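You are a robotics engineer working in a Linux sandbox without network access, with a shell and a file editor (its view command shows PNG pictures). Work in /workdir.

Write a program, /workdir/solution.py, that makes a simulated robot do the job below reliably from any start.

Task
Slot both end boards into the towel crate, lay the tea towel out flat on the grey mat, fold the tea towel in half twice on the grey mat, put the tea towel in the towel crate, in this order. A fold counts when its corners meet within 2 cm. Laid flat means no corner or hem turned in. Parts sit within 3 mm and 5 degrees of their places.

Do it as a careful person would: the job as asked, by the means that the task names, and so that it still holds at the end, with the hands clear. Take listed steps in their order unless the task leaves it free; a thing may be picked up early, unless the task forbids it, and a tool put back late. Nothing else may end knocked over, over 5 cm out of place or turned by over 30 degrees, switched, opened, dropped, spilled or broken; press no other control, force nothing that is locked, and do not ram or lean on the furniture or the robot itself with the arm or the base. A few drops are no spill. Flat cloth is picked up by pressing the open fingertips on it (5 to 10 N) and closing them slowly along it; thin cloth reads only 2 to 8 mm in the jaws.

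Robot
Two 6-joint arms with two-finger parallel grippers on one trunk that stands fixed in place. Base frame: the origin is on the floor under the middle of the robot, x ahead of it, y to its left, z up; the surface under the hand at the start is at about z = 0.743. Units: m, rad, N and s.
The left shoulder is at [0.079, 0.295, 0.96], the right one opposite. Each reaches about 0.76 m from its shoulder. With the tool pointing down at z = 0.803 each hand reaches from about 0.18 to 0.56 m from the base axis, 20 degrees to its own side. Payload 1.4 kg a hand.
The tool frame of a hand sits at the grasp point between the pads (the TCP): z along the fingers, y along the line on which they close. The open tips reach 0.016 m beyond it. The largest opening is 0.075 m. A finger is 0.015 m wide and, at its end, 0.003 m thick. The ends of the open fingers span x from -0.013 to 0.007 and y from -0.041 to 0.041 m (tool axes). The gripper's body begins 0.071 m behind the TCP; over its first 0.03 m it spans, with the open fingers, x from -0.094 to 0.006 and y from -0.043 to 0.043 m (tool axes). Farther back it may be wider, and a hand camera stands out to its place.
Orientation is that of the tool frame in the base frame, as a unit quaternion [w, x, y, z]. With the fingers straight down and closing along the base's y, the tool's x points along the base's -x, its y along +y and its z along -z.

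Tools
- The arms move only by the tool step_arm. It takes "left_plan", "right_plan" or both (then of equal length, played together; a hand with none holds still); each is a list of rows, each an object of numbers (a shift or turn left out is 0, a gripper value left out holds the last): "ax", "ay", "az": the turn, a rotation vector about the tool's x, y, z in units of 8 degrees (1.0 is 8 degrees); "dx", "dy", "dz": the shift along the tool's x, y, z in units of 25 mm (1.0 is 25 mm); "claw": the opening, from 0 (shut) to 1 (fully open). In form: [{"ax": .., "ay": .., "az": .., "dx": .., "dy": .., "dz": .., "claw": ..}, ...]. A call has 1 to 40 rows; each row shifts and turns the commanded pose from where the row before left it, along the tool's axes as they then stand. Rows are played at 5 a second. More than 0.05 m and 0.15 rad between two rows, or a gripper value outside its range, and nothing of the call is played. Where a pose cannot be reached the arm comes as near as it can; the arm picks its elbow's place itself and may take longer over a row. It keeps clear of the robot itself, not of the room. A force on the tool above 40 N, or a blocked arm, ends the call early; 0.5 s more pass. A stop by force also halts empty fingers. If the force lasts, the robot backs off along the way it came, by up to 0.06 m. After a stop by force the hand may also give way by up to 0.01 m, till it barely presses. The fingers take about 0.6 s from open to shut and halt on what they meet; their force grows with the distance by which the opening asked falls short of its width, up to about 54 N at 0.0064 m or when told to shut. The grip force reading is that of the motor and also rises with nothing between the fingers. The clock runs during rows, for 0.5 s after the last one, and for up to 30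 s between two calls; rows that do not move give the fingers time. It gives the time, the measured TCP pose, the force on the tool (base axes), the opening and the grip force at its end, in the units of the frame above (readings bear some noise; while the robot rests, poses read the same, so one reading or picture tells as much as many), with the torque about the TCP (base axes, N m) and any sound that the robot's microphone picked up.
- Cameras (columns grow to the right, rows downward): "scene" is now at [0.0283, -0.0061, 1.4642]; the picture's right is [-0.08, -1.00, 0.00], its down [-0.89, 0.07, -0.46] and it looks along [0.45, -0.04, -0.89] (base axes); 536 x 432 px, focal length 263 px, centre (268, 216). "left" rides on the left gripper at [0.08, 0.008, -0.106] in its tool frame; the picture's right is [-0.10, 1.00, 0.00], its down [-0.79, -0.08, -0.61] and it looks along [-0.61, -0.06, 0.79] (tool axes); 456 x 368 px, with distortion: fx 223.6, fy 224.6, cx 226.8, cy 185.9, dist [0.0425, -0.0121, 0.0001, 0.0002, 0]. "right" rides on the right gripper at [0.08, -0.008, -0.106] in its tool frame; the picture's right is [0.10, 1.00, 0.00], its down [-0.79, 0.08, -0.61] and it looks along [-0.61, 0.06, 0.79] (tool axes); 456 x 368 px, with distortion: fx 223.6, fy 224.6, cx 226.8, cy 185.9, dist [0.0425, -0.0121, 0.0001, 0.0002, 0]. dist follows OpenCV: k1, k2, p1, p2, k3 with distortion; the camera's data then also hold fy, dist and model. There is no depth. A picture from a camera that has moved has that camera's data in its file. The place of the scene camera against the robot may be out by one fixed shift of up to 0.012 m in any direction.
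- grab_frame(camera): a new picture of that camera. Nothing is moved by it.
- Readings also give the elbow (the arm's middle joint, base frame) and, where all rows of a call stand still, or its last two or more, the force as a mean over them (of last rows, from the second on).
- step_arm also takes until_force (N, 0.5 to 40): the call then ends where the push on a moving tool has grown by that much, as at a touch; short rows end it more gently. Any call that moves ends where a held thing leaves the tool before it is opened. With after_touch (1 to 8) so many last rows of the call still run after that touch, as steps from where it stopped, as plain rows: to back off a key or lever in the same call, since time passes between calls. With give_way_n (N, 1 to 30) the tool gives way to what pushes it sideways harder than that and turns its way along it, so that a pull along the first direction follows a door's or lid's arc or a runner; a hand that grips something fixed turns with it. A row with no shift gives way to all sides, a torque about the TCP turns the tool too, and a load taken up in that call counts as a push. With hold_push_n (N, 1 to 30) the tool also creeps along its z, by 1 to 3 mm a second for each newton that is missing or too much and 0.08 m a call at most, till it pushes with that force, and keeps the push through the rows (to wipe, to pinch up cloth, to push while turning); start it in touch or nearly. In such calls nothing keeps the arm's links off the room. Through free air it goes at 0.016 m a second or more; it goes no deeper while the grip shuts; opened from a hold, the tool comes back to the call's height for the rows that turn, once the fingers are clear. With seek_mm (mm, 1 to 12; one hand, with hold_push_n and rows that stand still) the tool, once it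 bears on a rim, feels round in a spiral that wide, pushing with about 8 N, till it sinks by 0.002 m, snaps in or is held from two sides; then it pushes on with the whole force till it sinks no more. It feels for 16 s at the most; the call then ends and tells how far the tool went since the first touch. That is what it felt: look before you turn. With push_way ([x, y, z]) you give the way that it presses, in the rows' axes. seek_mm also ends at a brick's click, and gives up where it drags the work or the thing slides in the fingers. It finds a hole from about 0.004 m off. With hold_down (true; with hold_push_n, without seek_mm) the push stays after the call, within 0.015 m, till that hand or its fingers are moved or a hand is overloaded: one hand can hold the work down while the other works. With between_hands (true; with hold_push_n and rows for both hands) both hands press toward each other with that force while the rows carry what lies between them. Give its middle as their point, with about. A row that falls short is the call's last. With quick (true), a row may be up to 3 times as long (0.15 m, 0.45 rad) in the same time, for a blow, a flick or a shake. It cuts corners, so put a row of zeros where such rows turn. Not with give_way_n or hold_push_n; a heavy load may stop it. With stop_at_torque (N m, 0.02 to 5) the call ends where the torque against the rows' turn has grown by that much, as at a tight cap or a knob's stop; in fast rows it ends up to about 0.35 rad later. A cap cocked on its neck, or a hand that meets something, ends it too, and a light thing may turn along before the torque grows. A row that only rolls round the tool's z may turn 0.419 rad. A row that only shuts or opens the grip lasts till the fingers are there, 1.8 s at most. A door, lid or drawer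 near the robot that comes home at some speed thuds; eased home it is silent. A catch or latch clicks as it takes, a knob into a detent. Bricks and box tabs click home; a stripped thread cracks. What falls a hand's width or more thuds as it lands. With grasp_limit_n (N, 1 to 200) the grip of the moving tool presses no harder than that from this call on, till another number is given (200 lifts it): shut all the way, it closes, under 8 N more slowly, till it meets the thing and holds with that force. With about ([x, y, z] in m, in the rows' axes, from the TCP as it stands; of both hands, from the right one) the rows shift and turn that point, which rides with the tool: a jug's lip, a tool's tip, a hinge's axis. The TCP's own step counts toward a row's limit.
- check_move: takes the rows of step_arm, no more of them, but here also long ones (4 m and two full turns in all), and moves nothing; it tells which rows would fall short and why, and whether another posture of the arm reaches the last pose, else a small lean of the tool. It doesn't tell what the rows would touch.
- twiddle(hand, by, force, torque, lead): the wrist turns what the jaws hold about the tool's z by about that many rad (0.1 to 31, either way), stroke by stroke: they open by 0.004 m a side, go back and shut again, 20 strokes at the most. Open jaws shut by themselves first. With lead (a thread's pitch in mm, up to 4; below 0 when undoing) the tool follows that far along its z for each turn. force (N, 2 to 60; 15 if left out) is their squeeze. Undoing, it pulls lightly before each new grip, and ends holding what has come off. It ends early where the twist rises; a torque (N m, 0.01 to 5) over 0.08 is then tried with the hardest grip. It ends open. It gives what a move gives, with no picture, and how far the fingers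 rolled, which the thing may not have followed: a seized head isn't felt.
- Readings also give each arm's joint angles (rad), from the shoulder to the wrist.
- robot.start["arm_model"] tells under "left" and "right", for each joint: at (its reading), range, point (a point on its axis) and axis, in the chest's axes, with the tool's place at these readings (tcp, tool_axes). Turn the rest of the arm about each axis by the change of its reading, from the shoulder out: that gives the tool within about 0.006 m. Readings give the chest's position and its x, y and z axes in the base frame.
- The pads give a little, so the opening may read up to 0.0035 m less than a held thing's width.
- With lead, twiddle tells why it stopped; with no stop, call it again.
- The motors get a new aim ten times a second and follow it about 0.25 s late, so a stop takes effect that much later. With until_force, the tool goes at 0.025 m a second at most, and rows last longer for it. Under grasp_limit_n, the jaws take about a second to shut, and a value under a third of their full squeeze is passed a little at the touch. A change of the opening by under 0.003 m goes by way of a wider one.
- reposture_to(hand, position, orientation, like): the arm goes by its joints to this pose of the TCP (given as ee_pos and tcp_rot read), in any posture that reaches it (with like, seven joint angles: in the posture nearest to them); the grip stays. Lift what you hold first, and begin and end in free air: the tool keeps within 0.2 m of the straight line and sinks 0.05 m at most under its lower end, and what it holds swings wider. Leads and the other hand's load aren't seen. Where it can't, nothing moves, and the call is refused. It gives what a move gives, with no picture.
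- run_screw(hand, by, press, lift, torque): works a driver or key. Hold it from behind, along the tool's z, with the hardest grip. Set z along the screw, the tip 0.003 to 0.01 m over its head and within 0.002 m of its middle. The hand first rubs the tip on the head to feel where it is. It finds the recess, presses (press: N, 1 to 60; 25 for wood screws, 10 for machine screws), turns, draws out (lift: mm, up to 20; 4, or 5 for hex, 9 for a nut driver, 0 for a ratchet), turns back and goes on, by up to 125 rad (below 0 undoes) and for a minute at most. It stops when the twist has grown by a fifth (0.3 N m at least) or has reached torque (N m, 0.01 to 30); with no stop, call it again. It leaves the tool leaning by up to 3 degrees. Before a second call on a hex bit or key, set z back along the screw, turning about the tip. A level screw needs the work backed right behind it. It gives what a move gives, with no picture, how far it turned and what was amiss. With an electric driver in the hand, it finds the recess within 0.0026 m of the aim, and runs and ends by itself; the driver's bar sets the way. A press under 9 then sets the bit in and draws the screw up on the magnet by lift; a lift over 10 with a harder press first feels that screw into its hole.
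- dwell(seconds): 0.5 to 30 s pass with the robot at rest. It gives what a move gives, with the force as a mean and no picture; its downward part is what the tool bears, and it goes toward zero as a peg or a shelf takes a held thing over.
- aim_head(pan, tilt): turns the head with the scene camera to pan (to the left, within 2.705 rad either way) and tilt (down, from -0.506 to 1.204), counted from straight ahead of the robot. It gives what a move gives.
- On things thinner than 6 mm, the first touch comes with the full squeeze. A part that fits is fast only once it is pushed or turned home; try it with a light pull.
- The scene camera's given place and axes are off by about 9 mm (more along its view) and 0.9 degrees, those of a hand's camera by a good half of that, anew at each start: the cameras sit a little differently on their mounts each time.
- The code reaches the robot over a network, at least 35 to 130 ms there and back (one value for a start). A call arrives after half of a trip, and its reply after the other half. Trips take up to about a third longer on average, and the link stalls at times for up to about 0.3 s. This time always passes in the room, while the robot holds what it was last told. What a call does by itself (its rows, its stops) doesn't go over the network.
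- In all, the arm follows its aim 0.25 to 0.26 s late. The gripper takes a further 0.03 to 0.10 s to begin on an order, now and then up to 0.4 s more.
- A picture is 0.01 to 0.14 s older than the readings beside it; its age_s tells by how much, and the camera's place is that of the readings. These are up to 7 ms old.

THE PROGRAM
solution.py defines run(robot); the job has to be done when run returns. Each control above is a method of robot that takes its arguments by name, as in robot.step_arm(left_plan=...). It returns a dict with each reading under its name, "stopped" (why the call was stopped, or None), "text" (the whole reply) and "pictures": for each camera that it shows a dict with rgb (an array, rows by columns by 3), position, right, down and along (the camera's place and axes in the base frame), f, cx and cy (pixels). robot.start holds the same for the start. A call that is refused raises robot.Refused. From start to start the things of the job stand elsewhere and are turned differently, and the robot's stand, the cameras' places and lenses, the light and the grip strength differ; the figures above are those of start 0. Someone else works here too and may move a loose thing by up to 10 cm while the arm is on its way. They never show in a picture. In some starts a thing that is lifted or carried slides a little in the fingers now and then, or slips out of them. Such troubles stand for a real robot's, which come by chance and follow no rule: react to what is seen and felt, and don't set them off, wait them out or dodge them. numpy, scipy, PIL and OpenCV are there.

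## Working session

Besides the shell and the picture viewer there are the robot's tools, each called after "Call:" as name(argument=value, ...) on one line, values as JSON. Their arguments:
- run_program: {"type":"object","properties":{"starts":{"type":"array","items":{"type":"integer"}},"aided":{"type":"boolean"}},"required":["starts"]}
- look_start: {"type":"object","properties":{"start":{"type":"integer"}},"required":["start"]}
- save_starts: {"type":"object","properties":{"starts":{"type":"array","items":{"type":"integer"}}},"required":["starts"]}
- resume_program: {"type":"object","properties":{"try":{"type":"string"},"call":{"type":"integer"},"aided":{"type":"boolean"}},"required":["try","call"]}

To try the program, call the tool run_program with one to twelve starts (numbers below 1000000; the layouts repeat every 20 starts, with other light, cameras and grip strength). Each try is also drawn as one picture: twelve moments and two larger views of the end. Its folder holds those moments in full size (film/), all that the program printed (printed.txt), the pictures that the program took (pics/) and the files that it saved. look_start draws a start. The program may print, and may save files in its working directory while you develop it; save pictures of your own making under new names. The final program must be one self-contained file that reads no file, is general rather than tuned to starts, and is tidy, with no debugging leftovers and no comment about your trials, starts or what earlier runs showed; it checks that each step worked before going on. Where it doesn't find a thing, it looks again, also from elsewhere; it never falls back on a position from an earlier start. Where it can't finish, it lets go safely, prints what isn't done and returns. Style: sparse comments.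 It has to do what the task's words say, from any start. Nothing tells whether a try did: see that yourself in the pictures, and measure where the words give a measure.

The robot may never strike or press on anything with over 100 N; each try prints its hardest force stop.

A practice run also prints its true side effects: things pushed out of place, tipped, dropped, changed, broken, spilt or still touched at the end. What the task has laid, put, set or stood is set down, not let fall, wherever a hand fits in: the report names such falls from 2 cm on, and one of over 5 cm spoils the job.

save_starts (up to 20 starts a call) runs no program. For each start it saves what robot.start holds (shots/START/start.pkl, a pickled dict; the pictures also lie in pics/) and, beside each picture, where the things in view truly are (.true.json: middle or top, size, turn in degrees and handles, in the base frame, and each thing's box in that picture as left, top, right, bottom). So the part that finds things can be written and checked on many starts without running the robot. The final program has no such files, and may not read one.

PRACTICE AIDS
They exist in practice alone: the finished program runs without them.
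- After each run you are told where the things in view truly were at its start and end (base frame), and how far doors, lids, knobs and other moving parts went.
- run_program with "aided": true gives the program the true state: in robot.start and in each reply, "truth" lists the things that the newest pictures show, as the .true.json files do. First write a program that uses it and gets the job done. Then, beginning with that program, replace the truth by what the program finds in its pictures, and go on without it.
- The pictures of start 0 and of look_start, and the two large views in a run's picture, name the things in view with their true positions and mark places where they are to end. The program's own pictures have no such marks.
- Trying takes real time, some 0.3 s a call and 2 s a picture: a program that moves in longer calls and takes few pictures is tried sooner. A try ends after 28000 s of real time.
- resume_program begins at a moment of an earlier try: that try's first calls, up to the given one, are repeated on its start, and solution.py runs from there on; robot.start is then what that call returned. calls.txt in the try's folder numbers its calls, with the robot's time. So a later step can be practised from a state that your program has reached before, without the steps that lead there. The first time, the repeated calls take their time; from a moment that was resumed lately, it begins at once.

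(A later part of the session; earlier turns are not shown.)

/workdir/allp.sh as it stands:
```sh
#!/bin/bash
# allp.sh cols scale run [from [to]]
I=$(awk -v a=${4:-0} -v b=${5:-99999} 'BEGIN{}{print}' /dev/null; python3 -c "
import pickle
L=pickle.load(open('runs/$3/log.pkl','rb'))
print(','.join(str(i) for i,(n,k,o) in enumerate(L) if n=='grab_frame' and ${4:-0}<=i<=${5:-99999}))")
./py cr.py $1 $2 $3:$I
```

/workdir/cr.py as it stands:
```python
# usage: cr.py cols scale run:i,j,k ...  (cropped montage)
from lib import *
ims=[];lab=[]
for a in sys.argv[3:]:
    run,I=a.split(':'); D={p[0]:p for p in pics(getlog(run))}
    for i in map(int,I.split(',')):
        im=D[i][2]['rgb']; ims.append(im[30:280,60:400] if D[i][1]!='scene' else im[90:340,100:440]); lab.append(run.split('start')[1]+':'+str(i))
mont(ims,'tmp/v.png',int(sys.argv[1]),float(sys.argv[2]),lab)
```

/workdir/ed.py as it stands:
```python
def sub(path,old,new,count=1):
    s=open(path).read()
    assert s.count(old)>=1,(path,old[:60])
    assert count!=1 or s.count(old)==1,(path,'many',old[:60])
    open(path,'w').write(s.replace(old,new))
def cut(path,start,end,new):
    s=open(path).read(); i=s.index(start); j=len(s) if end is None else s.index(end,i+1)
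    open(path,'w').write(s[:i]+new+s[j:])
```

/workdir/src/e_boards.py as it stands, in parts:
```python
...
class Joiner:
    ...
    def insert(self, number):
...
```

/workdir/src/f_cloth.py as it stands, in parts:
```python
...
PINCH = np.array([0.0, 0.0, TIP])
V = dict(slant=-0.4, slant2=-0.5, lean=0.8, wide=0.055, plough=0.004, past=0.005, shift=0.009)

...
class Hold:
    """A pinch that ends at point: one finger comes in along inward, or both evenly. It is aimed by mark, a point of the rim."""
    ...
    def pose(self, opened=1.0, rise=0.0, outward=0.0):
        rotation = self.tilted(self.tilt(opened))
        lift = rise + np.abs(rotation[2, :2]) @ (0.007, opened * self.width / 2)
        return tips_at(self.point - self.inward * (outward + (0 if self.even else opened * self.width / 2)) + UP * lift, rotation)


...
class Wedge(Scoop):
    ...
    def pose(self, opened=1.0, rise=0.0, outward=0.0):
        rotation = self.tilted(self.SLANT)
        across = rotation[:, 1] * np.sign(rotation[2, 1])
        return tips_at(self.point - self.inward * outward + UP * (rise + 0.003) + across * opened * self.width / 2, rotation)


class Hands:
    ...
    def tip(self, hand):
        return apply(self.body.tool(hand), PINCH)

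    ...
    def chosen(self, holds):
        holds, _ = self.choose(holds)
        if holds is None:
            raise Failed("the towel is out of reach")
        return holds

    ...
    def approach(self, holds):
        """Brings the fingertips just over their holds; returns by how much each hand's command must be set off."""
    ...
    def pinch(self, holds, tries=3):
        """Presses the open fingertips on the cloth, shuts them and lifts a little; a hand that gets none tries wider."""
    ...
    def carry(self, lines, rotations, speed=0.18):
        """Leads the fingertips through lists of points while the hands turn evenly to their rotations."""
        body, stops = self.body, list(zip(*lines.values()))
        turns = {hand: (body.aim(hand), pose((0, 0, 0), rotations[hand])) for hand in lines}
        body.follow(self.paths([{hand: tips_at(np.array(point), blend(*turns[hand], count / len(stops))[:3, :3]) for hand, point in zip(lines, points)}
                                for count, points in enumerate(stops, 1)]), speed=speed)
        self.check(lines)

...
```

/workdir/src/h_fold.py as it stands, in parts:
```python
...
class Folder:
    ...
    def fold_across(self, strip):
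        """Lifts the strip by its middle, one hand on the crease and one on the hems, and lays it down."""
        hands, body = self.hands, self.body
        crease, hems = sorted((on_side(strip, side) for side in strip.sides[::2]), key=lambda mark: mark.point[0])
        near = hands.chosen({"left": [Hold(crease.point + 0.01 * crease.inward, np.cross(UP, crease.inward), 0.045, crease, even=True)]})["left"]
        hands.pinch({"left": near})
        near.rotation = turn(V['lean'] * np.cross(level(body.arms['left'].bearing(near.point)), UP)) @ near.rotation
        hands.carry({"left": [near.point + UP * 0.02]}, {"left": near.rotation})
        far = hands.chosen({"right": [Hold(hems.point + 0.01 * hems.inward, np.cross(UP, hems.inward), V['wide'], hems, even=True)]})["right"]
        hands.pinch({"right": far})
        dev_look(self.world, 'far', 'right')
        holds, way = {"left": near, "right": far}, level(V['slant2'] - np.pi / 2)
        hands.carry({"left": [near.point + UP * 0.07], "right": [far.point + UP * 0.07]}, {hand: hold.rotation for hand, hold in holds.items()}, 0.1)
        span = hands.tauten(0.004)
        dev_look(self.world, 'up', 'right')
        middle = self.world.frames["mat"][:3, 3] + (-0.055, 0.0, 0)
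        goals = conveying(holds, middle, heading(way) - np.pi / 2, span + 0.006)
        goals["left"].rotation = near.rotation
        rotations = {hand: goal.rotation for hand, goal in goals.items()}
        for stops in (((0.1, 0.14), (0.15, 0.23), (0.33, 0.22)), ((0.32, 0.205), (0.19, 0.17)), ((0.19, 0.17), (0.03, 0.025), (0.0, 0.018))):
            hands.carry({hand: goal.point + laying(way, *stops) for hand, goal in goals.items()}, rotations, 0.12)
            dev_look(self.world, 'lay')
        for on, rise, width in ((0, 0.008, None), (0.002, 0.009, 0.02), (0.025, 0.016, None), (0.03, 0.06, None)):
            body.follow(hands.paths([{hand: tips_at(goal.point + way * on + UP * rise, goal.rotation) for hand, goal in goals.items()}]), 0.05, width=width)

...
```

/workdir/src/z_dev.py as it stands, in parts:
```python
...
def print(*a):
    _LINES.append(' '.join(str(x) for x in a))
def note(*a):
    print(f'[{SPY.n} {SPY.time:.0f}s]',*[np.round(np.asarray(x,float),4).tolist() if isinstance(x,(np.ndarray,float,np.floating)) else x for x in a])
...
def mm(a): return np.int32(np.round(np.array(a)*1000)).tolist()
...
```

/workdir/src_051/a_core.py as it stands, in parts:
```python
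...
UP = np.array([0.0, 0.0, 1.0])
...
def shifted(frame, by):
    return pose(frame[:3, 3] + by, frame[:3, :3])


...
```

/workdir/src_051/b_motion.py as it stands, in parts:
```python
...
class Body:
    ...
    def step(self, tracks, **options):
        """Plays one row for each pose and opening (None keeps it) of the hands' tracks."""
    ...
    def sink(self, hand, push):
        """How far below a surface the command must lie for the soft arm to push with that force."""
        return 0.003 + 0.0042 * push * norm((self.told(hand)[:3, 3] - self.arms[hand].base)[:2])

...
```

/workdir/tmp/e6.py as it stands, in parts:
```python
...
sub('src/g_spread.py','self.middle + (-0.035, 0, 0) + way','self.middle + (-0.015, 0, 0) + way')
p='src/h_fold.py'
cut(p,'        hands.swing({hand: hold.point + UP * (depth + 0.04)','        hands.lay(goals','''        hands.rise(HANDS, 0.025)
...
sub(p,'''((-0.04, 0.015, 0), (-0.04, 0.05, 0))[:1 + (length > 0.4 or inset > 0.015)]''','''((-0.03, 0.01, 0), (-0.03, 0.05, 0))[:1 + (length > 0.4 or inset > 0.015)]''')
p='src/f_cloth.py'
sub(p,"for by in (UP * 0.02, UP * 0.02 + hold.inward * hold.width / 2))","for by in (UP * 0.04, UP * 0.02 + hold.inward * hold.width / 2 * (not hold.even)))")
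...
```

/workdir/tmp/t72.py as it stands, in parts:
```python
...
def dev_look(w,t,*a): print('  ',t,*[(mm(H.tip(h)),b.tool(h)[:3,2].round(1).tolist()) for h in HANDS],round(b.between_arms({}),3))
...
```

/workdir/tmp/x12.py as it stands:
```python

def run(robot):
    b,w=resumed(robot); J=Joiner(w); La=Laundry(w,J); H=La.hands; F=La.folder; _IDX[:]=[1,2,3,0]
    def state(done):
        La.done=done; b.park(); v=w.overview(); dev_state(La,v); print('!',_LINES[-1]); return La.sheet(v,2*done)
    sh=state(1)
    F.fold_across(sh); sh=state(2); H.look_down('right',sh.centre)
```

Call:
resume_program(try="055_start1", call=275, aided=true)

```text
start 1: the program ran to its end; ended at 592 s after 31 calls; force stops 0; side effects: none; picture: runs/058_start1/film.png
truly, at the start (base frame, m): end board middle [0.223, 0.329, 0.778], turned -82.0 degrees; end board middle [0.273, 0.336, 0.778], turned -82.0 degrees; tea towel middle [0.498, 0.309, 0.759], its own corners [[0.451, 0.386, 0.741], [0.403, 0.274, 0.741], [0.595, 0.3, 0.741], [0.554, 0.376, 0.741]], 24% lying open; grey mat top [0.445, -0.07, 0.743], turned -90.0 degrees; towel crate top [0.405, -0.465, 0.748], turned -90.0 degrees; board rest middle [0.248, 0.332, 0.75], turned -82.0 degrees
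truly, at the end (base frame, m): end board middle [0.234, -0.469, 0.781], turned 90.0 degrees; end board middle [0.564, -0.473, 0.781], turned -90.0 degrees; tea towel middle [0.432, 0.004, 0.749], its own corners [[0.544, 0.064, 0.76], [0.555, 0.036, 0.744], [0.539, 0.049, 0.744], [0.531, 0.076, 0.744]], 28% lying open; grey mat top [0.445, -0.07, 0.743], turned -90.0 degrees; board rest middle [0.247, 0.332, 0.75], turned -82.0 degrees
! [2 533s] STATE 1 0.52 [438, 444, 156, 163] lt,rt,rb-lb [[10, 5], [-419, 17], [-423, 9]] gaps [11, 9, 434]
! [29 588s] STATE 2 0.27 [218, 222, 144, 131] lt,rt,rb-lb [[-19, 24], [-15, 3], [4, -17]] gaps [30, 28, 47]
wall 106 cpu 2
```

```bash
cd /workdir && cat runs/058_start1/out.txt | cut -c1-200; ./allp.sh 4 1.2 058_start1 5
```

```text
[2 533s] STATE 1 0.52 [438, 444, 156, 163] lt,rt,rb-lb [[10, 5], [-419, 17], [-423, 9]] gaps [11, 9, 434]
! [2 533s] STATE 1 0.52 [438, 444, 156, 163] lt,rt,rb-lb [[10, 5], [-419, 17], [-423, 9]] gaps [11, 9, 434]
[6 548s] pinch {'left': ([320, 3], 65, 0.045, 0.0, 'c0:241', 0.0028)}
[11 565s] pinch {'right': ([448, -50], -116, 0.055, 0.0, 'c1:182', 0.0039)}
[12 565s] far [[525, 127, 757], [531, 112, 746], [386, -224, 745], [370, -234, 744]] 0.46
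[16 569s] taut 0.0112 0.1325
[17 569s] up [[517, 105, 758], [525, 91, 746], [401, -204, 745], [385, -214, 744]] 0.4
[19 573s] lay [[627, 223, 774], [651, 201, 801], [616, 195, 772], [607, 206, 757]] 0.08
[21 576s] lay [[579, 137, 759], [583, 102, 744], [562, 100, 744], [566, 151, 744]] 0.13
[23 579s] lay [[545, 72, 761], [557, 45, 744], [542, 57, 744], [534, 85, 744]] 0.25
[29 588s] STATE 2 0.27 [218, 222, 144, 131] lt,rt,rb-lb [[-19, 24], [-15, 3], [4, -17]] gaps [30, 28, 47]
! [29 588s] STATE 2 0.27 [218, 222, 144, 131] lt,rt,rb-lb [[-19, 24], [-15, 3], [4, -17]] gaps [30, 28, 47]
```

View /workdir/tmp/v.png

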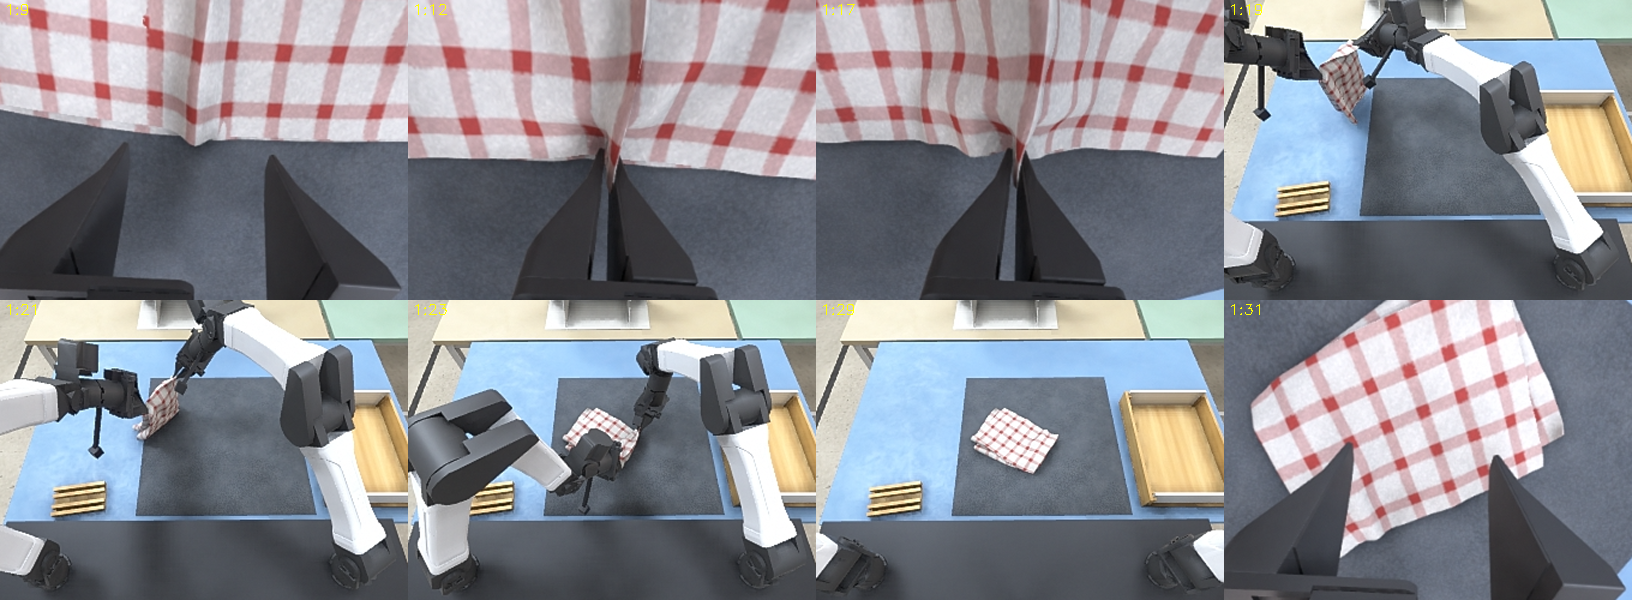

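```bash
cd /workdir && cat > tmp/e.py <<'E'
from ed import *
sub('src/h_fold.py','''        hands.pinch({"right": far})
''','''        offset, low = hands.approach({"right": far})["right"], -body.sink("right", V['press'])
        steps = [(0.004, 0.008), (0.004, 0), (0.004, low), (0.004, low), *((on, low) for on in np.linspace(0.004, 0.004 + V['bare'], 5)), (0.004 + V['bare'], low),
                 (V['bare'] - 0.004, 0), (V['bare'] - 0.008, 0.012), (0.004, 0.03), (0, 0.05)]
        body.step({"right": [(shifted(far.pose(1, rise), offset + on * hems.inward), None) for on, rise in steps[:-4]]})
        note('bared', mm((hands.tip('right') - far.point) @ hems.inward))
        body.step({"right": [(shifted(far.pose(1, rise), offset + on * hems.inward), None) for on, rise in steps[-4:]]})
        far.point = far.point - V['out'] * hems.inward
        hands.pinch({"right": far})
''')
sub('src/f_cloth.py',"wide=0.055,","wide=0.05, press=2, bare=0.026, out=0.003,")
E
python3 -c "import sys;sys.path.insert(0,'.');exec(open('tmp/e.py').read())"; ./mkres tmp/x12.py 055_start1:18
```

```text
(no output)
```

Call:
resume_program(try="055_start1", call=275, aided=true)

```text
start 1: the program ran to its end; ended at 601 s after 37 calls; force stops 0; side effects: none; picture: runs/059_start1/film.png
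truly, at the start (base frame, m): end board middle [0.223, 0.329, 0.778], turned -82.0 degrees; end board middle [0.273, 0.336, 0.778], turned -82.0 degrees; tea towel middle [0.498, 0.309, 0.759], its own corners [[0.451, 0.386, 0.741], [0.403, 0.274, 0.741], [0.595, 0.3, 0.741], [0.554, 0.376, 0.741]], 24% lying open; grey mat top [0.445, -0.07, 0.743], turned -90.0 degrees; towel crate top [0.405, -0.465, 0.748], turned -90.0 degrees; board rest middle [0.248, 0.332, 0.75], turned -82.0 degrees
truly, at the end (base frame, m): end board middle [0.234, -0.469, 0.781], turned 90.0 degrees; end board middle [0.564, -0.473, 0.781], turned -90.0 degrees; tea towel middle [0.435, 0.002, 0.749], its own corners [[0.552, 0.054, 0.759], [0.555, 0.04, 0.746], [0.541, 0.045, 0.744], [0.544, 0.065, 0.744]], 27% lying open; grey mat top [0.445, -0.07, 0.743], turned -90.0 degrees; board rest middle [0.247, 0.332, 0.75], turned -82.0 degrees
! [2 533s] STATE 1 0.52 [438, 444, 156, 163] lt,rt,rb-lb [[10, 5], [-419, 17], [-423, 9]] gaps [11, 9, 434]
! [35 596s] STATE 2 0.26 [219, 224, 157, 130] lt,rt,rb-lb [[-10, 10], [-14, -4], [4, -13]] gaps [14, 20, 27]
wall 124 cpu 2
```

```bash
cd /workdir && cat runs/059_start1/out.txt | cut -c1-200 | grep -v '^!'; ./allp.sh 5 1.1 059_start1 5
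```

```text
[2 533s] STATE 1 0.52 [438, 444, 156, 163] lt,rt,rb-lb [[10, 5], [-419, 17], [-423, 9]] gaps [11, 9, 434]
[6 548s] pinch {'left': ([321, 3], 65, 0.045, 0.0, 'c0:241', 0.0029)}
[11 558s] bared 22
[16 573s] pinch {'right': ([448, -50], -116, 0.05, 0.0, 'c2:180', 0.0037)}
[17 573s] far [[525, 126, 757], [528, 117, 752], [385, -220, 745], [368, -231, 744]] 0.46
[22 577s] taut 0.0149 0.137
[23 577s] up [[517, 104, 758], [521, 93, 749], [401, -200, 745], [384, -213, 744]] 0.41
[25 581s] lay [[621, 221, 770], [632, 196, 784], [605, 187, 771], [601, 197, 754]] 0.07
[27 584s] lay [[588, 154, 759], [593, 137, 748], [572, 132, 744], [580, 162, 744]] 0.13
[29 587s] lay [[555, 62, 760], [558, 47, 746], [544, 54, 744], [547, 74, 744]] 0.24
[35 596s] STATE 2 0.26 [219, 224, 157, 130] lt,rt,rb-lb [[-10, 10], [-14, -4], [4, -13]] gaps [14, 20, 27]
```

View /workdir/tmp/v.png

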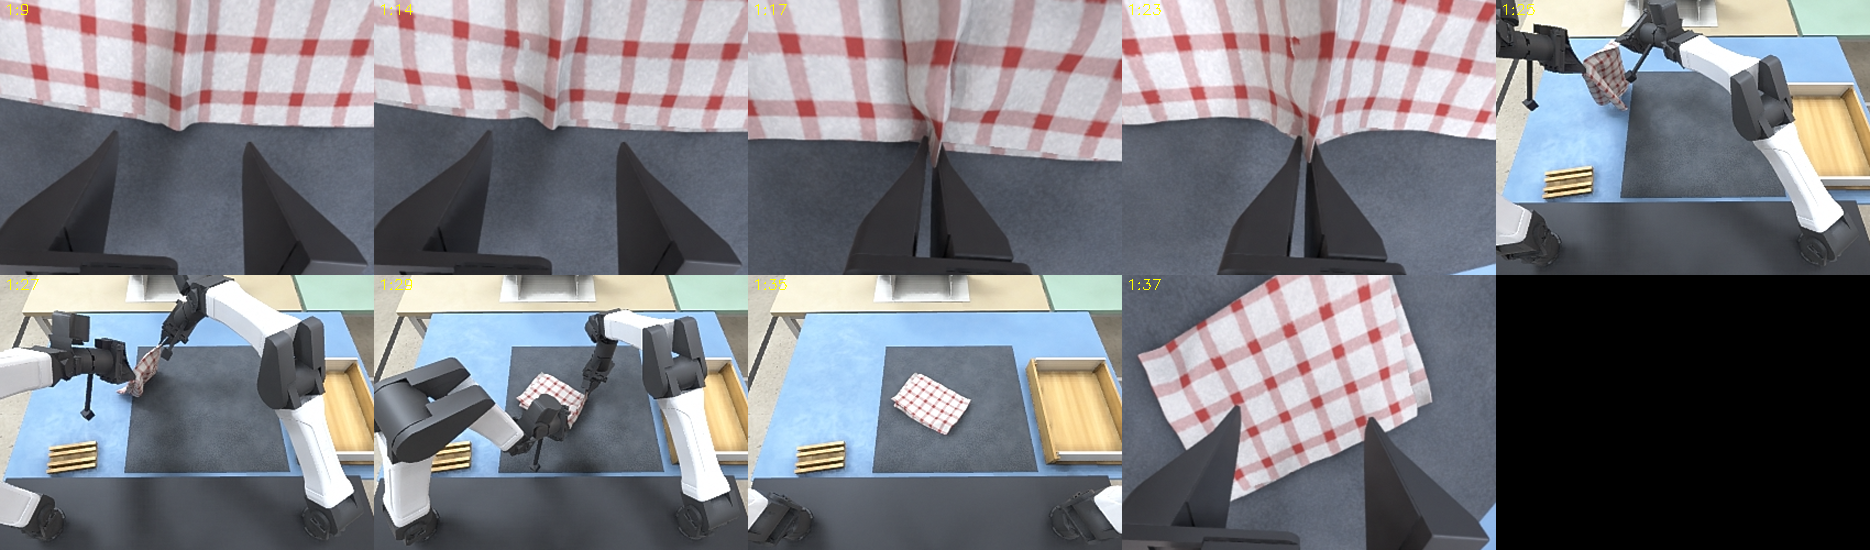

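```bash
cd /workdir && cat > tmp/e.py <<'E'
from ed import *
cut('src/h_fold.py','''        offset, low = hands.approach({"right": far})''','''        hands.pinch({"right": far})
''','''        far.point, far.push = far.point + UP * V['hover'], 0
        dev_look(self.world, 'near', None)
''')
sub('src/f_cloth.py',"press=2, bare=0.026, out=0.003,","hover=0.006,")
E
cat ed.py; python3 -c "import sys;sys.path.insert(0,'.');exec(open('tmp/e.py').read())"; sed -n '/def fold_across/,/def stow/p' src/h_fold.py | head -16; ./mkres tmp/x12.py 055_start1:18
```

```text
def sub(path,old,new,count=1):
    s=open(path).read()
    assert s.count(old)>=1,(path,old[:60])
    assert count!=1 or s.count(old)==1,(path,'many',old[:60])
    open(path,'w').write(s.replace(old,new))
def cut(path,start,end,new):
    s=open(path).read(); i=s.index(start); j=len(s) if end is None else s.index(end,i+1)
    open(path,'w').write(s[:i]+new+s[j:])
    def fold_across(self, strip):
        """Lifts the strip by its middle, one hand on the crease and one on the hems, and lays it down."""
        hands, body = self.hands, self.body
        crease, hems = sorted((on_side(strip, side) for side in strip.sides[::2]), key=lambda mark: mark.point[0])
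        near = hands.chosen({"left": [Hold(crease.point + 0.01 * crease.inward, np.cross(UP, crease.inward), 0.045, crease, even=True)]})["left"]
        hands.pinch({"left": near})
        near.rotation = turn(V['lean'] * np.cross(level(body.arms['left'].bearing(near.point)), UP)) @ near.rotation
        hands.carry({"left": [near.point + UP * 0.02]}, {"left": near.rotation})
        far = hands.chosen({"right": [Hold(hems.point + 0.01 * hems.inward, np.cross(UP, hems.inward), V['wide'], hems, even=True)]})["right"]
        far.point, far.push = far.point + UP * V['hover'], 0
        dev_look(self.world, 'near', None)
        hands.pinch({"right": far})
        dev_look(self.world, 'far', 'right')
        holds, way = {"left": near, "right": far}, level(V['slant2'] - np.pi / 2)
        hands.carry({"left": [near.point + UP * 0.07], "right": [far.point + UP * 0.07]}, {hand: hold.rotation for hand, hold in holds.items()}, 0.1)
        span = hands.tauten(0.004)
```

Call:
resume_program(try="055_start1", call=275, aided=true)

```text
start 1: the program ran to its end; ended at 600 s after 37 calls; force stops 0; side effects: none; picture: runs/060_start1/film.png
truly, at the start (base frame, m): end board middle [0.223, 0.329, 0.778], turned -82.0 degrees; end board middle [0.273, 0.336, 0.778], turned -82.0 degrees; tea towel middle [0.498, 0.309, 0.759], its own corners [[0.451, 0.386, 0.741], [0.403, 0.274, 0.741], [0.595, 0.3, 0.741], [0.554, 0.376, 0.741]], 24% lying open; grey mat top [0.445, -0.07, 0.743], turned -90.0 degrees; towel crate top [0.405, -0.465, 0.748], turned -90.0 degrees; board rest middle [0.248, 0.332, 0.75], turned -82.0 degrees
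truly, at the end (base frame, m): end board middle [0.234, -0.469, 0.781], turned 90.0 degrees; end board middle [0.564, -0.473, 0.781], turned -90.0 degrees; tea towel middle [0.41, 0.036, 0.757], its own corners [[0.445, 0.138, 0.747], [0.542, 0.056, 0.744], [0.531, 0.066, 0.744], [0.453, 0.138, 0.744]], 28% lying open; grey mat top [0.445, -0.07, 0.743], turned -90.0 degrees; board rest middle [0.247, 0.332, 0.75], turned -82.0 degrees
! [2 533s] STATE 1 0.52 [438, 444, 156, 163] lt,rt,rb-lb [[10, 5], [-419, 17], [-423, 9]] gaps [11, 9, 434]
! [35 596s] STATE 2 0.27 [203, 196, 132, 173] lt,rt,rb-lb [[-27, 124], [-23, 110], [4, 7]] gaps [127, 106, 127]
wall 115 cpu 2
```

```bash
cd /workdir && cat runs/060_start1/out.txt | cut -c1-200 | grep -v '^!'; ./allp.sh 4 1.1 060_start1 5
```

```text
[2 533s] STATE 1 0.52 [438, 444, 156, 163] lt,rt,rb-lb [[10, 5], [-419, 17], [-423, 9]] gaps [11, 9, 434]
[7 550s] pinch {'left': ([320, 3], 65, 0.045, 0.0, 'c0:241', 0.0022)}
[8 552s] near [[512, 126, 759], [520, 132, 763], [356, -238, 745], [348, -245, 744]] 0.48
[12 563s] pinch {'right': ([446, -49], -116, 0.05, 0.0, 'c0:187', 0.0001)}
[17 573s] pinch {'right': ([442, -47], -116, 0.062, 0.0, 'c1:182', 0.0021)}
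[18 573s] far [[518, 135, 760], [524, 116, 745], [382, -222, 746], [348, -244, 744]] 0.48
[22 576s] taut 0.0121 0.1242
[23 576s] up [[509, 128, 761], [518, 95, 744], [403, -196, 744], [348, -232, 744]] 0.43
[25 581s] lay [[508, 208, 757], [628, 191, 796], [619, 197, 779], [483, 183, 744]] 0.12
[27 583s] lay [[496, 197, 757], [573, 106, 744], [565, 119, 744], [480, 178, 744]] 0.15
[29 586s] lay [[448, 148, 747], [545, 64, 744], [533, 75, 744], [455, 147, 744]] 0.26
[35 596s] STATE 2 0.27 [203, 196, 132, 173] lt,rt,rb-lb [[-27, 124], [-23, 110], [4, 7]] gaps [127, 106, 127]
```

View /workdir/tmp/v.png

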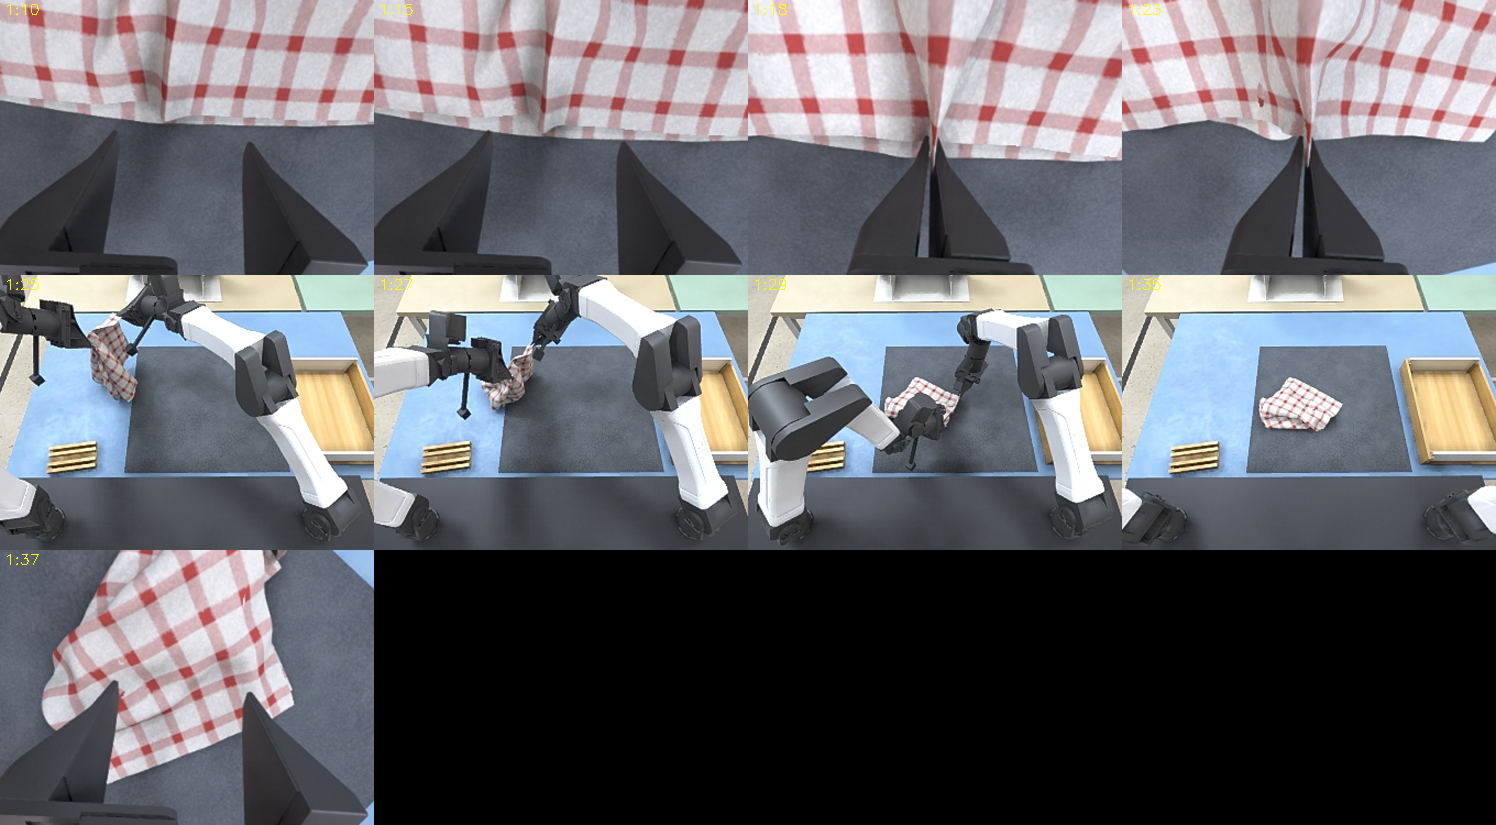

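```bash
cd /workdir && cat > tmp/e.py <<'E'
from ed import *
cut('src/h_fold.py','''        hands.carry({"left": [near.point + UP * 0.02]}''','''        far.point, far.push''','''        near.point = near.point - V['draw'] * crease.inward
        hands.carry({"left": [near.point + UP * 0.015]}, {"left": near.rotation})
        hems.point = hems.point - V['draw'] * crease.inward
        far = hands.chosen({"right": [Hold(hems.point + 0.012 * hems.inward, np.cross(UP, hems.inward), V['wide'], hems, even=True)]})["right"]
''')
sub('src/h_fold.py',"dev_look(self.world, 'near', None)","dev_look(self.world, 'near')")
sub('src/f_cloth.py',"wide=0.05, hover=0.006,","wide=0.065, hover=0.005, draw=0.035,")
E
python3 -c "import sys;sys.path.insert(0,'.');exec(open('tmp/e.py').read())"; ./mkres tmp/x12.py 055_start1:18
```

```text
(no output)
```

Call:
resume_program(try="055_start1", call=275, aided=true)

```text
start 1: the program ran to its end; ended at 547 s after 9 calls; force stops 0; side effects: tt towel is still touched; picture: runs/061_start1/film.png
truly, at the start (base frame, m): end board middle [0.223, 0.329, 0.778], turned -82.0 degrees; end board middle [0.273, 0.336, 0.778], turned -82.0 degrees; tea towel middle [0.498, 0.309, 0.759], its own corners [[0.451, 0.386, 0.741], [0.403, 0.274, 0.741], [0.595, 0.3, 0.741], [0.554, 0.376, 0.741]], 24% lying open; grey mat top [0.445, -0.07, 0.743], turned -90.0 degrees; towel crate top [0.405, -0.465, 0.748], turned -90.0 degrees; board rest middle [0.248, 0.332, 0.75], turned -82.0 degrees
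truly, at the end (base frame, m): end board middle [0.234, -0.469, 0.781], turned 90.0 degrees; end board middle [0.564, -0.473, 0.781], turned -90.0 degrees; tea towel middle [0.365, -0.026, 0.748], its own corners [[0.504, 0.11, 0.761], [0.512, 0.115, 0.763], [0.357, -0.234, 0.745], [0.35, -0.242, 0.744]], 47% lying open; grey mat top [0.445, -0.07, 0.743], turned -90.0 degrees; towel crate top [0.4, -0.47, 0.748], turned -91.0 degrees; towel crate middle [0.4, -0.47, 0.77], turned -91.0 degrees; board rest middle [0.247, 0.332, 0.75], turned -82.0 degrees
! [2 533s] STATE 1 0.52 [438, 444, 156, 163] lt,rt,rb-lb [[10, 5], [-419, 17], [-423, 9]] gaps [11, 9, 434]
CRASH enumerate(stops, 1)]), speed=speed)
                            ^^^^^^^^^^^^^^^^^^^^^^^^^^^^^^^^^^^^^^^^^^^^^^^^^^^^^^^^
  File "solution.py", line 376, in follow
    self.step({hand: [(tool, widths[hand]) for tool in path] for hand, path in paths.items()}, **options)
    ~~~~~~~~~^^^^^^^^^^^^^^^^^^^^^^^^^^^^^^^^^^^^^^^^^^^^^^^^^^^^^^^^^^^^^^^^^^^^^^^^^^^^^^^^^^^^^^^^^^^^
  File "solution.py", line 368, in step
    raise Halted(reason)
<run_path>.Halted: left hand out of reach, approached as far as the arm can: row 4 (row 4: the arm would meet the robot's body; short by 0.004 m and 0.035 rad)

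wall 21 cpu 1
```

```bash
cd /workdir && cat runs/061_start1/out.txt | cut -c1-200 | grep -v '^!'; ./allp.sh 5 1.1 061_start1 5
```

```text
[2 533s] STATE 1 0.52 [438, 444, 156, 163] lt,rt,rb-lb [[10, 5], [-419, 17], [-423, 9]] gaps [11, 9, 434]
[8 546s] pinch {'left': ([320, 3], 65, 0.045, 0.0, 'c0:241', 0.0018)}
CRASH enumerate(stops, 1)]), speed=speed)
                            ^^^^^^^^^^^^^^^^^^^^^^^^^^^^^^^^^^^^^^^^^^^^^^^^^^^^^^^^
  File "solution.py", line 376, in follow
    self.step({hand: [(tool, widths[hand]) for tool in path] for hand, path in paths.items()}, **options)
    ~~~~~~~~~^^^^^^^^^^^^^^^^^^^^^^^^^^^^^^^^^^^^^^^^^^^^^^^^^^^^^^^^^^^^^^^^^^^^^^^^^^^^^^^^^^^^^^^^^^^^
  File "solution.py", line 368, in step
    raise Halted(reason)
<run_path>.Halted: left hand out of reach, approached as far as the arm can: row 4 (row 4: the arm would meet the robot's body; short by 0.004 m and 0.035 rad)
Traceback (most recent call last):
  File "/workdir/cr.py", line 6, in <module>
    for i in map(int,I.split(',')):
             ~~~^^^^^^^^^^^^^^^^^^
ValueError: invalid literal for int() with base 10: ''
```

View /workdir/tmp/v.png

```text
The path /workdir/tmp/v.png does not exist. Please provide a valid path.
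```

```bash
cd /workdir && sed -n '/^class Arm/,/^class Drift/p' src/a_core.py; cat fake.py; python3 - <<'E'
import pickle,numpy as np
for r in ('061','054'):
  L=pickle.load(open(f'runs/{r}_start1/log.pkl','rb'))
  for n,k,o in L[-5:]:
    if 'left_ee_pos' in o: print(n,o['left_ee_pos'],o['left_joint angles'],o['left_elbow'],o['left_grip_width'],(o['stopped'] or '')[:100])
E
```

```text
class Arm:
    """Closed-form inverse kinematics: a swivel, three joints in one plane, a side swing and a roll."""

    def __init__(self, model, chest):
        self.used = [i for i, axis in enumerate(model["axis"]) if norm(axis) > 0.5]
        self.rest = np.array(model["at"])[self.used]
        self.range = np.array(model["range"])[self.used]
        self.points = points = apply(chest, np.array(model["point"])[self.used])
        self.axes = axes = np.array([chest[:3, :3] @ unit(model["axis"][i]) for i in self.used])
        self.tool = chest @ pose(model["tcp"], Rotation.from_matrix(np.array(model["tool_axes"]).T).as_matrix())
        self.base = points[0]
        wrist = points[5] + axes[5] * ((points[4] - points[5]) @ axes[5])
        self.wrist = apply(inverse(self.tool), wrist)
        out = level(heading(wrist - self.base))
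        self.shoulder = np.array([(points[1] - self.base) @ out, points[1, 2]])
        self.links = [norm(points[2] - points[1]), norm(points[3] - points[2]), norm(wrist - points[3])]
        across = np.cross(UP, out)
        swing = unit(np.cross(wrist - points[3], across))
        self.signs = np.sign([axes[0] @ UP, *(axes[1:4] @ across), axes[4] @ swing, axes[5] @ self.tool[:3, 2]])
        self.zero = self.rest - self.signs * self.angles(self.tool)

    def angles(self, tool):
        wrist = apply(tool, self.wrist)
        swivel = heading(wrist - self.base)
        out = level(swivel)
        across = np.array([-out[1], out[0], 0.0])
        pointing = tool[:3, 2]
        pitch = np.arctan2(pointing @ out, pointing[2])
        reach = np.array([(wrist - self.base) @ out, wrist[2]]) - self.shoulder
        reach -= self.links[2] * np.array([np.sin(pitch), np.cos(pitch)])
        upper, fore = self.links[:2]
        cosine = np.clip((reach @ reach - upper ** 2 - fore ** 2) / (2 * upper * fore), -0.999, 0.987)
        elbow = np.arccos(cosine)
        lift = np.arctan2(*reach) - np.arctan2(fore * np.sin(elbow), upper + fore * cosine)
        swing = UP * np.sin(pitch) - out * np.cos(pitch)
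        roll = np.arctan2(tool[:3, 1] @ swing, -tool[:3, 0] @ swing)
        return np.array([swivel, lift, elbow, pitch - lift - elbow, np.arcsin(np.clip(pointing @ across, -1, 1)), roll])

    def joints(self, tool):
        middle = self.range.mean(1)
        return middle + wrap(self.zero + self.signs * self.angles(tool) - middle)

    def room(self, tool):
        """How far (rad) a pose stays from the ends of the joints; below zero it is out of reach."""
        joints = self.joints(tool)
        return float(min((joints - self.range[:, 0]).min(), (self.range[:, 1] - joints).min(), (joints[2] - 0.41) / 1.7))

    def nearest(self, tool):
        """The pose itself, or one close to it that the joints allow."""
        return tool if self.room(tool) > 0.01 else self.forward(self.joints(tool).clip(self.range[:, 0] + 0.01, self.range[:, 1] - 0.01))

    def chain(self, joints):
        """The places and axes of the joints, and the pose of the tool."""
        frame, points, axes = np.eye(4), [], []
        for point, axis, angle in zip(self.points, self.axes, joints - self.rest):
            points.append(apply(frame, point))
            axes.append(frame[:3, :3] @ axis)
            spin = turn(axis * angle)
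            frame = frame @ pose(point - spin @ point, spin)
        return np.array(points), np.array(axes), frame @ self.tool

    def forward(self, joints):
        return self.chain(joints)[2]

    def balls(self, tool, width):
        """Balls (x, y, z, radius) that cover the hand and then the forearm."""
        joints = self.chain(self.joints(tool))[0]
        hand = np.array([(0, 0, 0, 0.014 + 0.4 * width), (-0.02, 0, -0.04, 0.033 + 0.4 * width), (-0.044, 0, -0.085, 0.055),
                         (-0.044, 0, -0.135, 0.048), (0.035, 0, -0.12, 0.025), (0.087, 0, -0.113, 0.03)])
        centres = np.vstack([apply(tool, hand[:, :3]), joints[4], np.linspace(joints[3], joints[2], 5)])
        return np.c_[centres, np.r_[hand[:, 3], np.full(6, 0.057)]]

    def off_trunk(self, tool, width):
        """How far the arm stays from the robot's mast, its platform and the arm's own column."""
        balls = self.balls(tool, width)
        mast = np.linalg.norm(np.maximum(np.abs(balls[:, :2]) - (0.145, 0.07), 0), axis=1) - np.minimum(balls[:, 3], 0.045)
        above = np.maximum(balls[:7, 2] - self.shoulder[1], 0)
        column = np.linalg.norm(np.c_[balls[:7, :2] - self.base[:2], above], axis=1) - balls[:7, 3] - 0.075
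        fingers = apply(tool, [(x, side * (width / 2 + 0.027), TIP) for x in (-0.094, 0.007) for side in (-1, 1)])
        balls = np.vstack([balls[2:], np.c_[fingers, np.zeros(4)]])
        beyond = balls[:, [0, 2]] - PLATFORM
        platform = np.linalg.norm(np.maximum(beyond, 0), axis=1) + np.minimum(beyond.max(1), 0) - balls[:, 3]
        return float(min(mast.min(), column.min(), platform.min()))

    def bearing(self, point):
        return heading(np.asarray(point)[:2] - self.base[:2])


def apart(balls, others):
    """The gap between two sets of balls; leading axes broadcast."""
    a, b = balls[..., :, None, :], others[..., None, :, :]
    return (np.linalg.norm(a[..., :3] - b[..., :3], axis=-1) - a[..., 3] - b[..., 3]).min((-1, -2))


class Drift:
# kinematic stand-in for the robot, to catch crashes before a run
from replay import *
def fake_world(g,run='013_start1'):
    L,b,w,goto=rebuild(g,run); pose,turn,Rot=g['pose'],g['turn'],g['Rotation']
    goto(3,False); b.command={h:b.told(h) for h in g['HANDS']}; w.survey(); del b.park
    class F:
        class Refused(Exception): pass
        rows=0; held=.002
        def step_arm(s,**kw):
            st=dict(b.state); st['stopped']=None; TT={}; said=0
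            assert len({len(v) for k,v in kw.items() if 'plan' in k})==1
            for h in g['HANDS']:
                T=b.told(h); TT[h]=[T]
                for r in kw.get(h+'_plan',[]):
                    d=np.array([r.get(k,0) for k in('dx','dy','dz')])*.025; a=np.radians(8)*np.array([r.get(k,0) for k in('ax','ay','az')])
                    assert np.linalg.norm(d)<.05*(1+2*('quick' in kw)) and np.linalg.norm(a)<.15*(1+2*('quick' in kw)),(d,a)
                    T=T@pose(d,turn(a)); TT[h].append(T)
                    if 'claw' in r: st[h+'_grip_width']=max(r['claw']*.075,s.held); st[h+'_grip_force']=50*(r['claw']==0)
                    A=b.arms[h]; wd=st[h+'_grip_width']; e=(A.room(T),A.off_trunk(T,wd),w.off_things(b.drift[h].true(T),wd) if s.held<.005 else 1)
                    if (e[0]<.02 or min(e)<0) and said<2: said+=1; print('  tight',sys._getframe(3).f_code.co_name,sys._getframe(4).f_code.co_name,h,T[:3,3].round(3),np.round(e,3))
                x,y,z,ww=Rot.from_matrix(T[:3,:3]).as_quat(); st[h+'_tcp_rot']=[ww,x,y,z]; st[h+'_ee_pos']=T[:3,3].tolist()
            B=[np.array([b.arms[h].balls(T,0.02) for T in TT[h]]) for h in g['HANDS']]
            if g['apart'](*B).min()<.01: print('  arms close',*[sys._getframe(k).f_code.co_name for k in (3,4,5)],g['apart'](*B).min().round(3))
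            s.rows+=max(map(len,TT.values()))+3
            return st
        def grab_frame(s,camera): return [o for n,kw,o in L if n=='grab_frame' and kw['camera']==camera][0]
    b.robot=F()
    return L,b,w,goto,b.robot
def fake_outline(g,w,centre,size,angle=0):
    v=w.overview(); c=g['Chart'](v,g['CLOTH_Z'],(.5,-.07),(.78,1.2),.002); c.seen[:]=True
    q=(c.points-g['at'](centre,0))@g['turn'](g['UP']*angle); q=q[...,:2]+np.array(size)/2
    m=((q>0)&(q<size)).all(-1); st=(np.abs((q/.0375)%1-.5)<.13).sum(-1)
    c.rgb[:]=(88,95,101); c.rgb[m]=np.array([(215,215,210),(200,140,140),(170,60,60)])[st[m]]
    return g['Outline'](c)
step_arm [0.3186, -0.017, 0.7868] [0.846, 0.738, 0.0, 1.593, 0.675, 1.574, 0.398] [0.1906, 0.1494, 1.155] 0.0444 
step_arm [0.3186, -0.0145, 0.7677] [0.848, 0.785, 0.0, 1.593, 0.648, 1.588, 0.4] [0.1965, 0.143, 1.1468] 0.0299 stopped in row 10 (left hand): the held thing left the tool; the commanded pose is now the measured 
step_arm [0.32, -0.0138, 0.7667] [0.845, 0.782, 0.0, 1.602, 0.634, 1.588, 0.394] [0.1966, 0.1475, 1.148] 0.009 stopped in row 4 (left hand): the held thing left the tool; the commanded pose is now the measured o
step_arm [0.3191, -0.0156, 0.7796] [0.848, 0.754, 0.0, 1.593, 0.667, 1.585, 0.391] [0.1915, 0.1506, 1.1526] 0.0018 
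step_arm [0.2889, -0.0038, 0.7793] [0.894, 0.452, 0.0, 2.183, 0.037, 1.613, 0.438] [0.1451, 0.1951, 1.2001] 0.0018 
step_arm [0.3086, -0.043, 0.8173] [0.888, 0.724, 0.0, 1.482, 0.812, 1.59, 0.654] [0.1814, 0.1478, 1.158] 0.075 
step_arm [0.3074, -0.044, 0.788] [0.892, 0.778, 0.0, 1.515, 0.728, 1.59, 0.658] [0.1888, 0.1397, 1.1502] 0.0447 
step_arm [0.3071, -0.0419, 0.7801] [0.892, 0.791, 0.0, 1.525, 0.71, 1.597, 0.654] [0.1905, 0.1392, 1.1459] 0.0031 
step_arm [0.3024, -0.0432, 0.783] [0.986, 0.604, 0.0, 1.871, 0.314, 1.812, 0.679] [0.1523, 0.1577, 1.1792] 0.0031 
```

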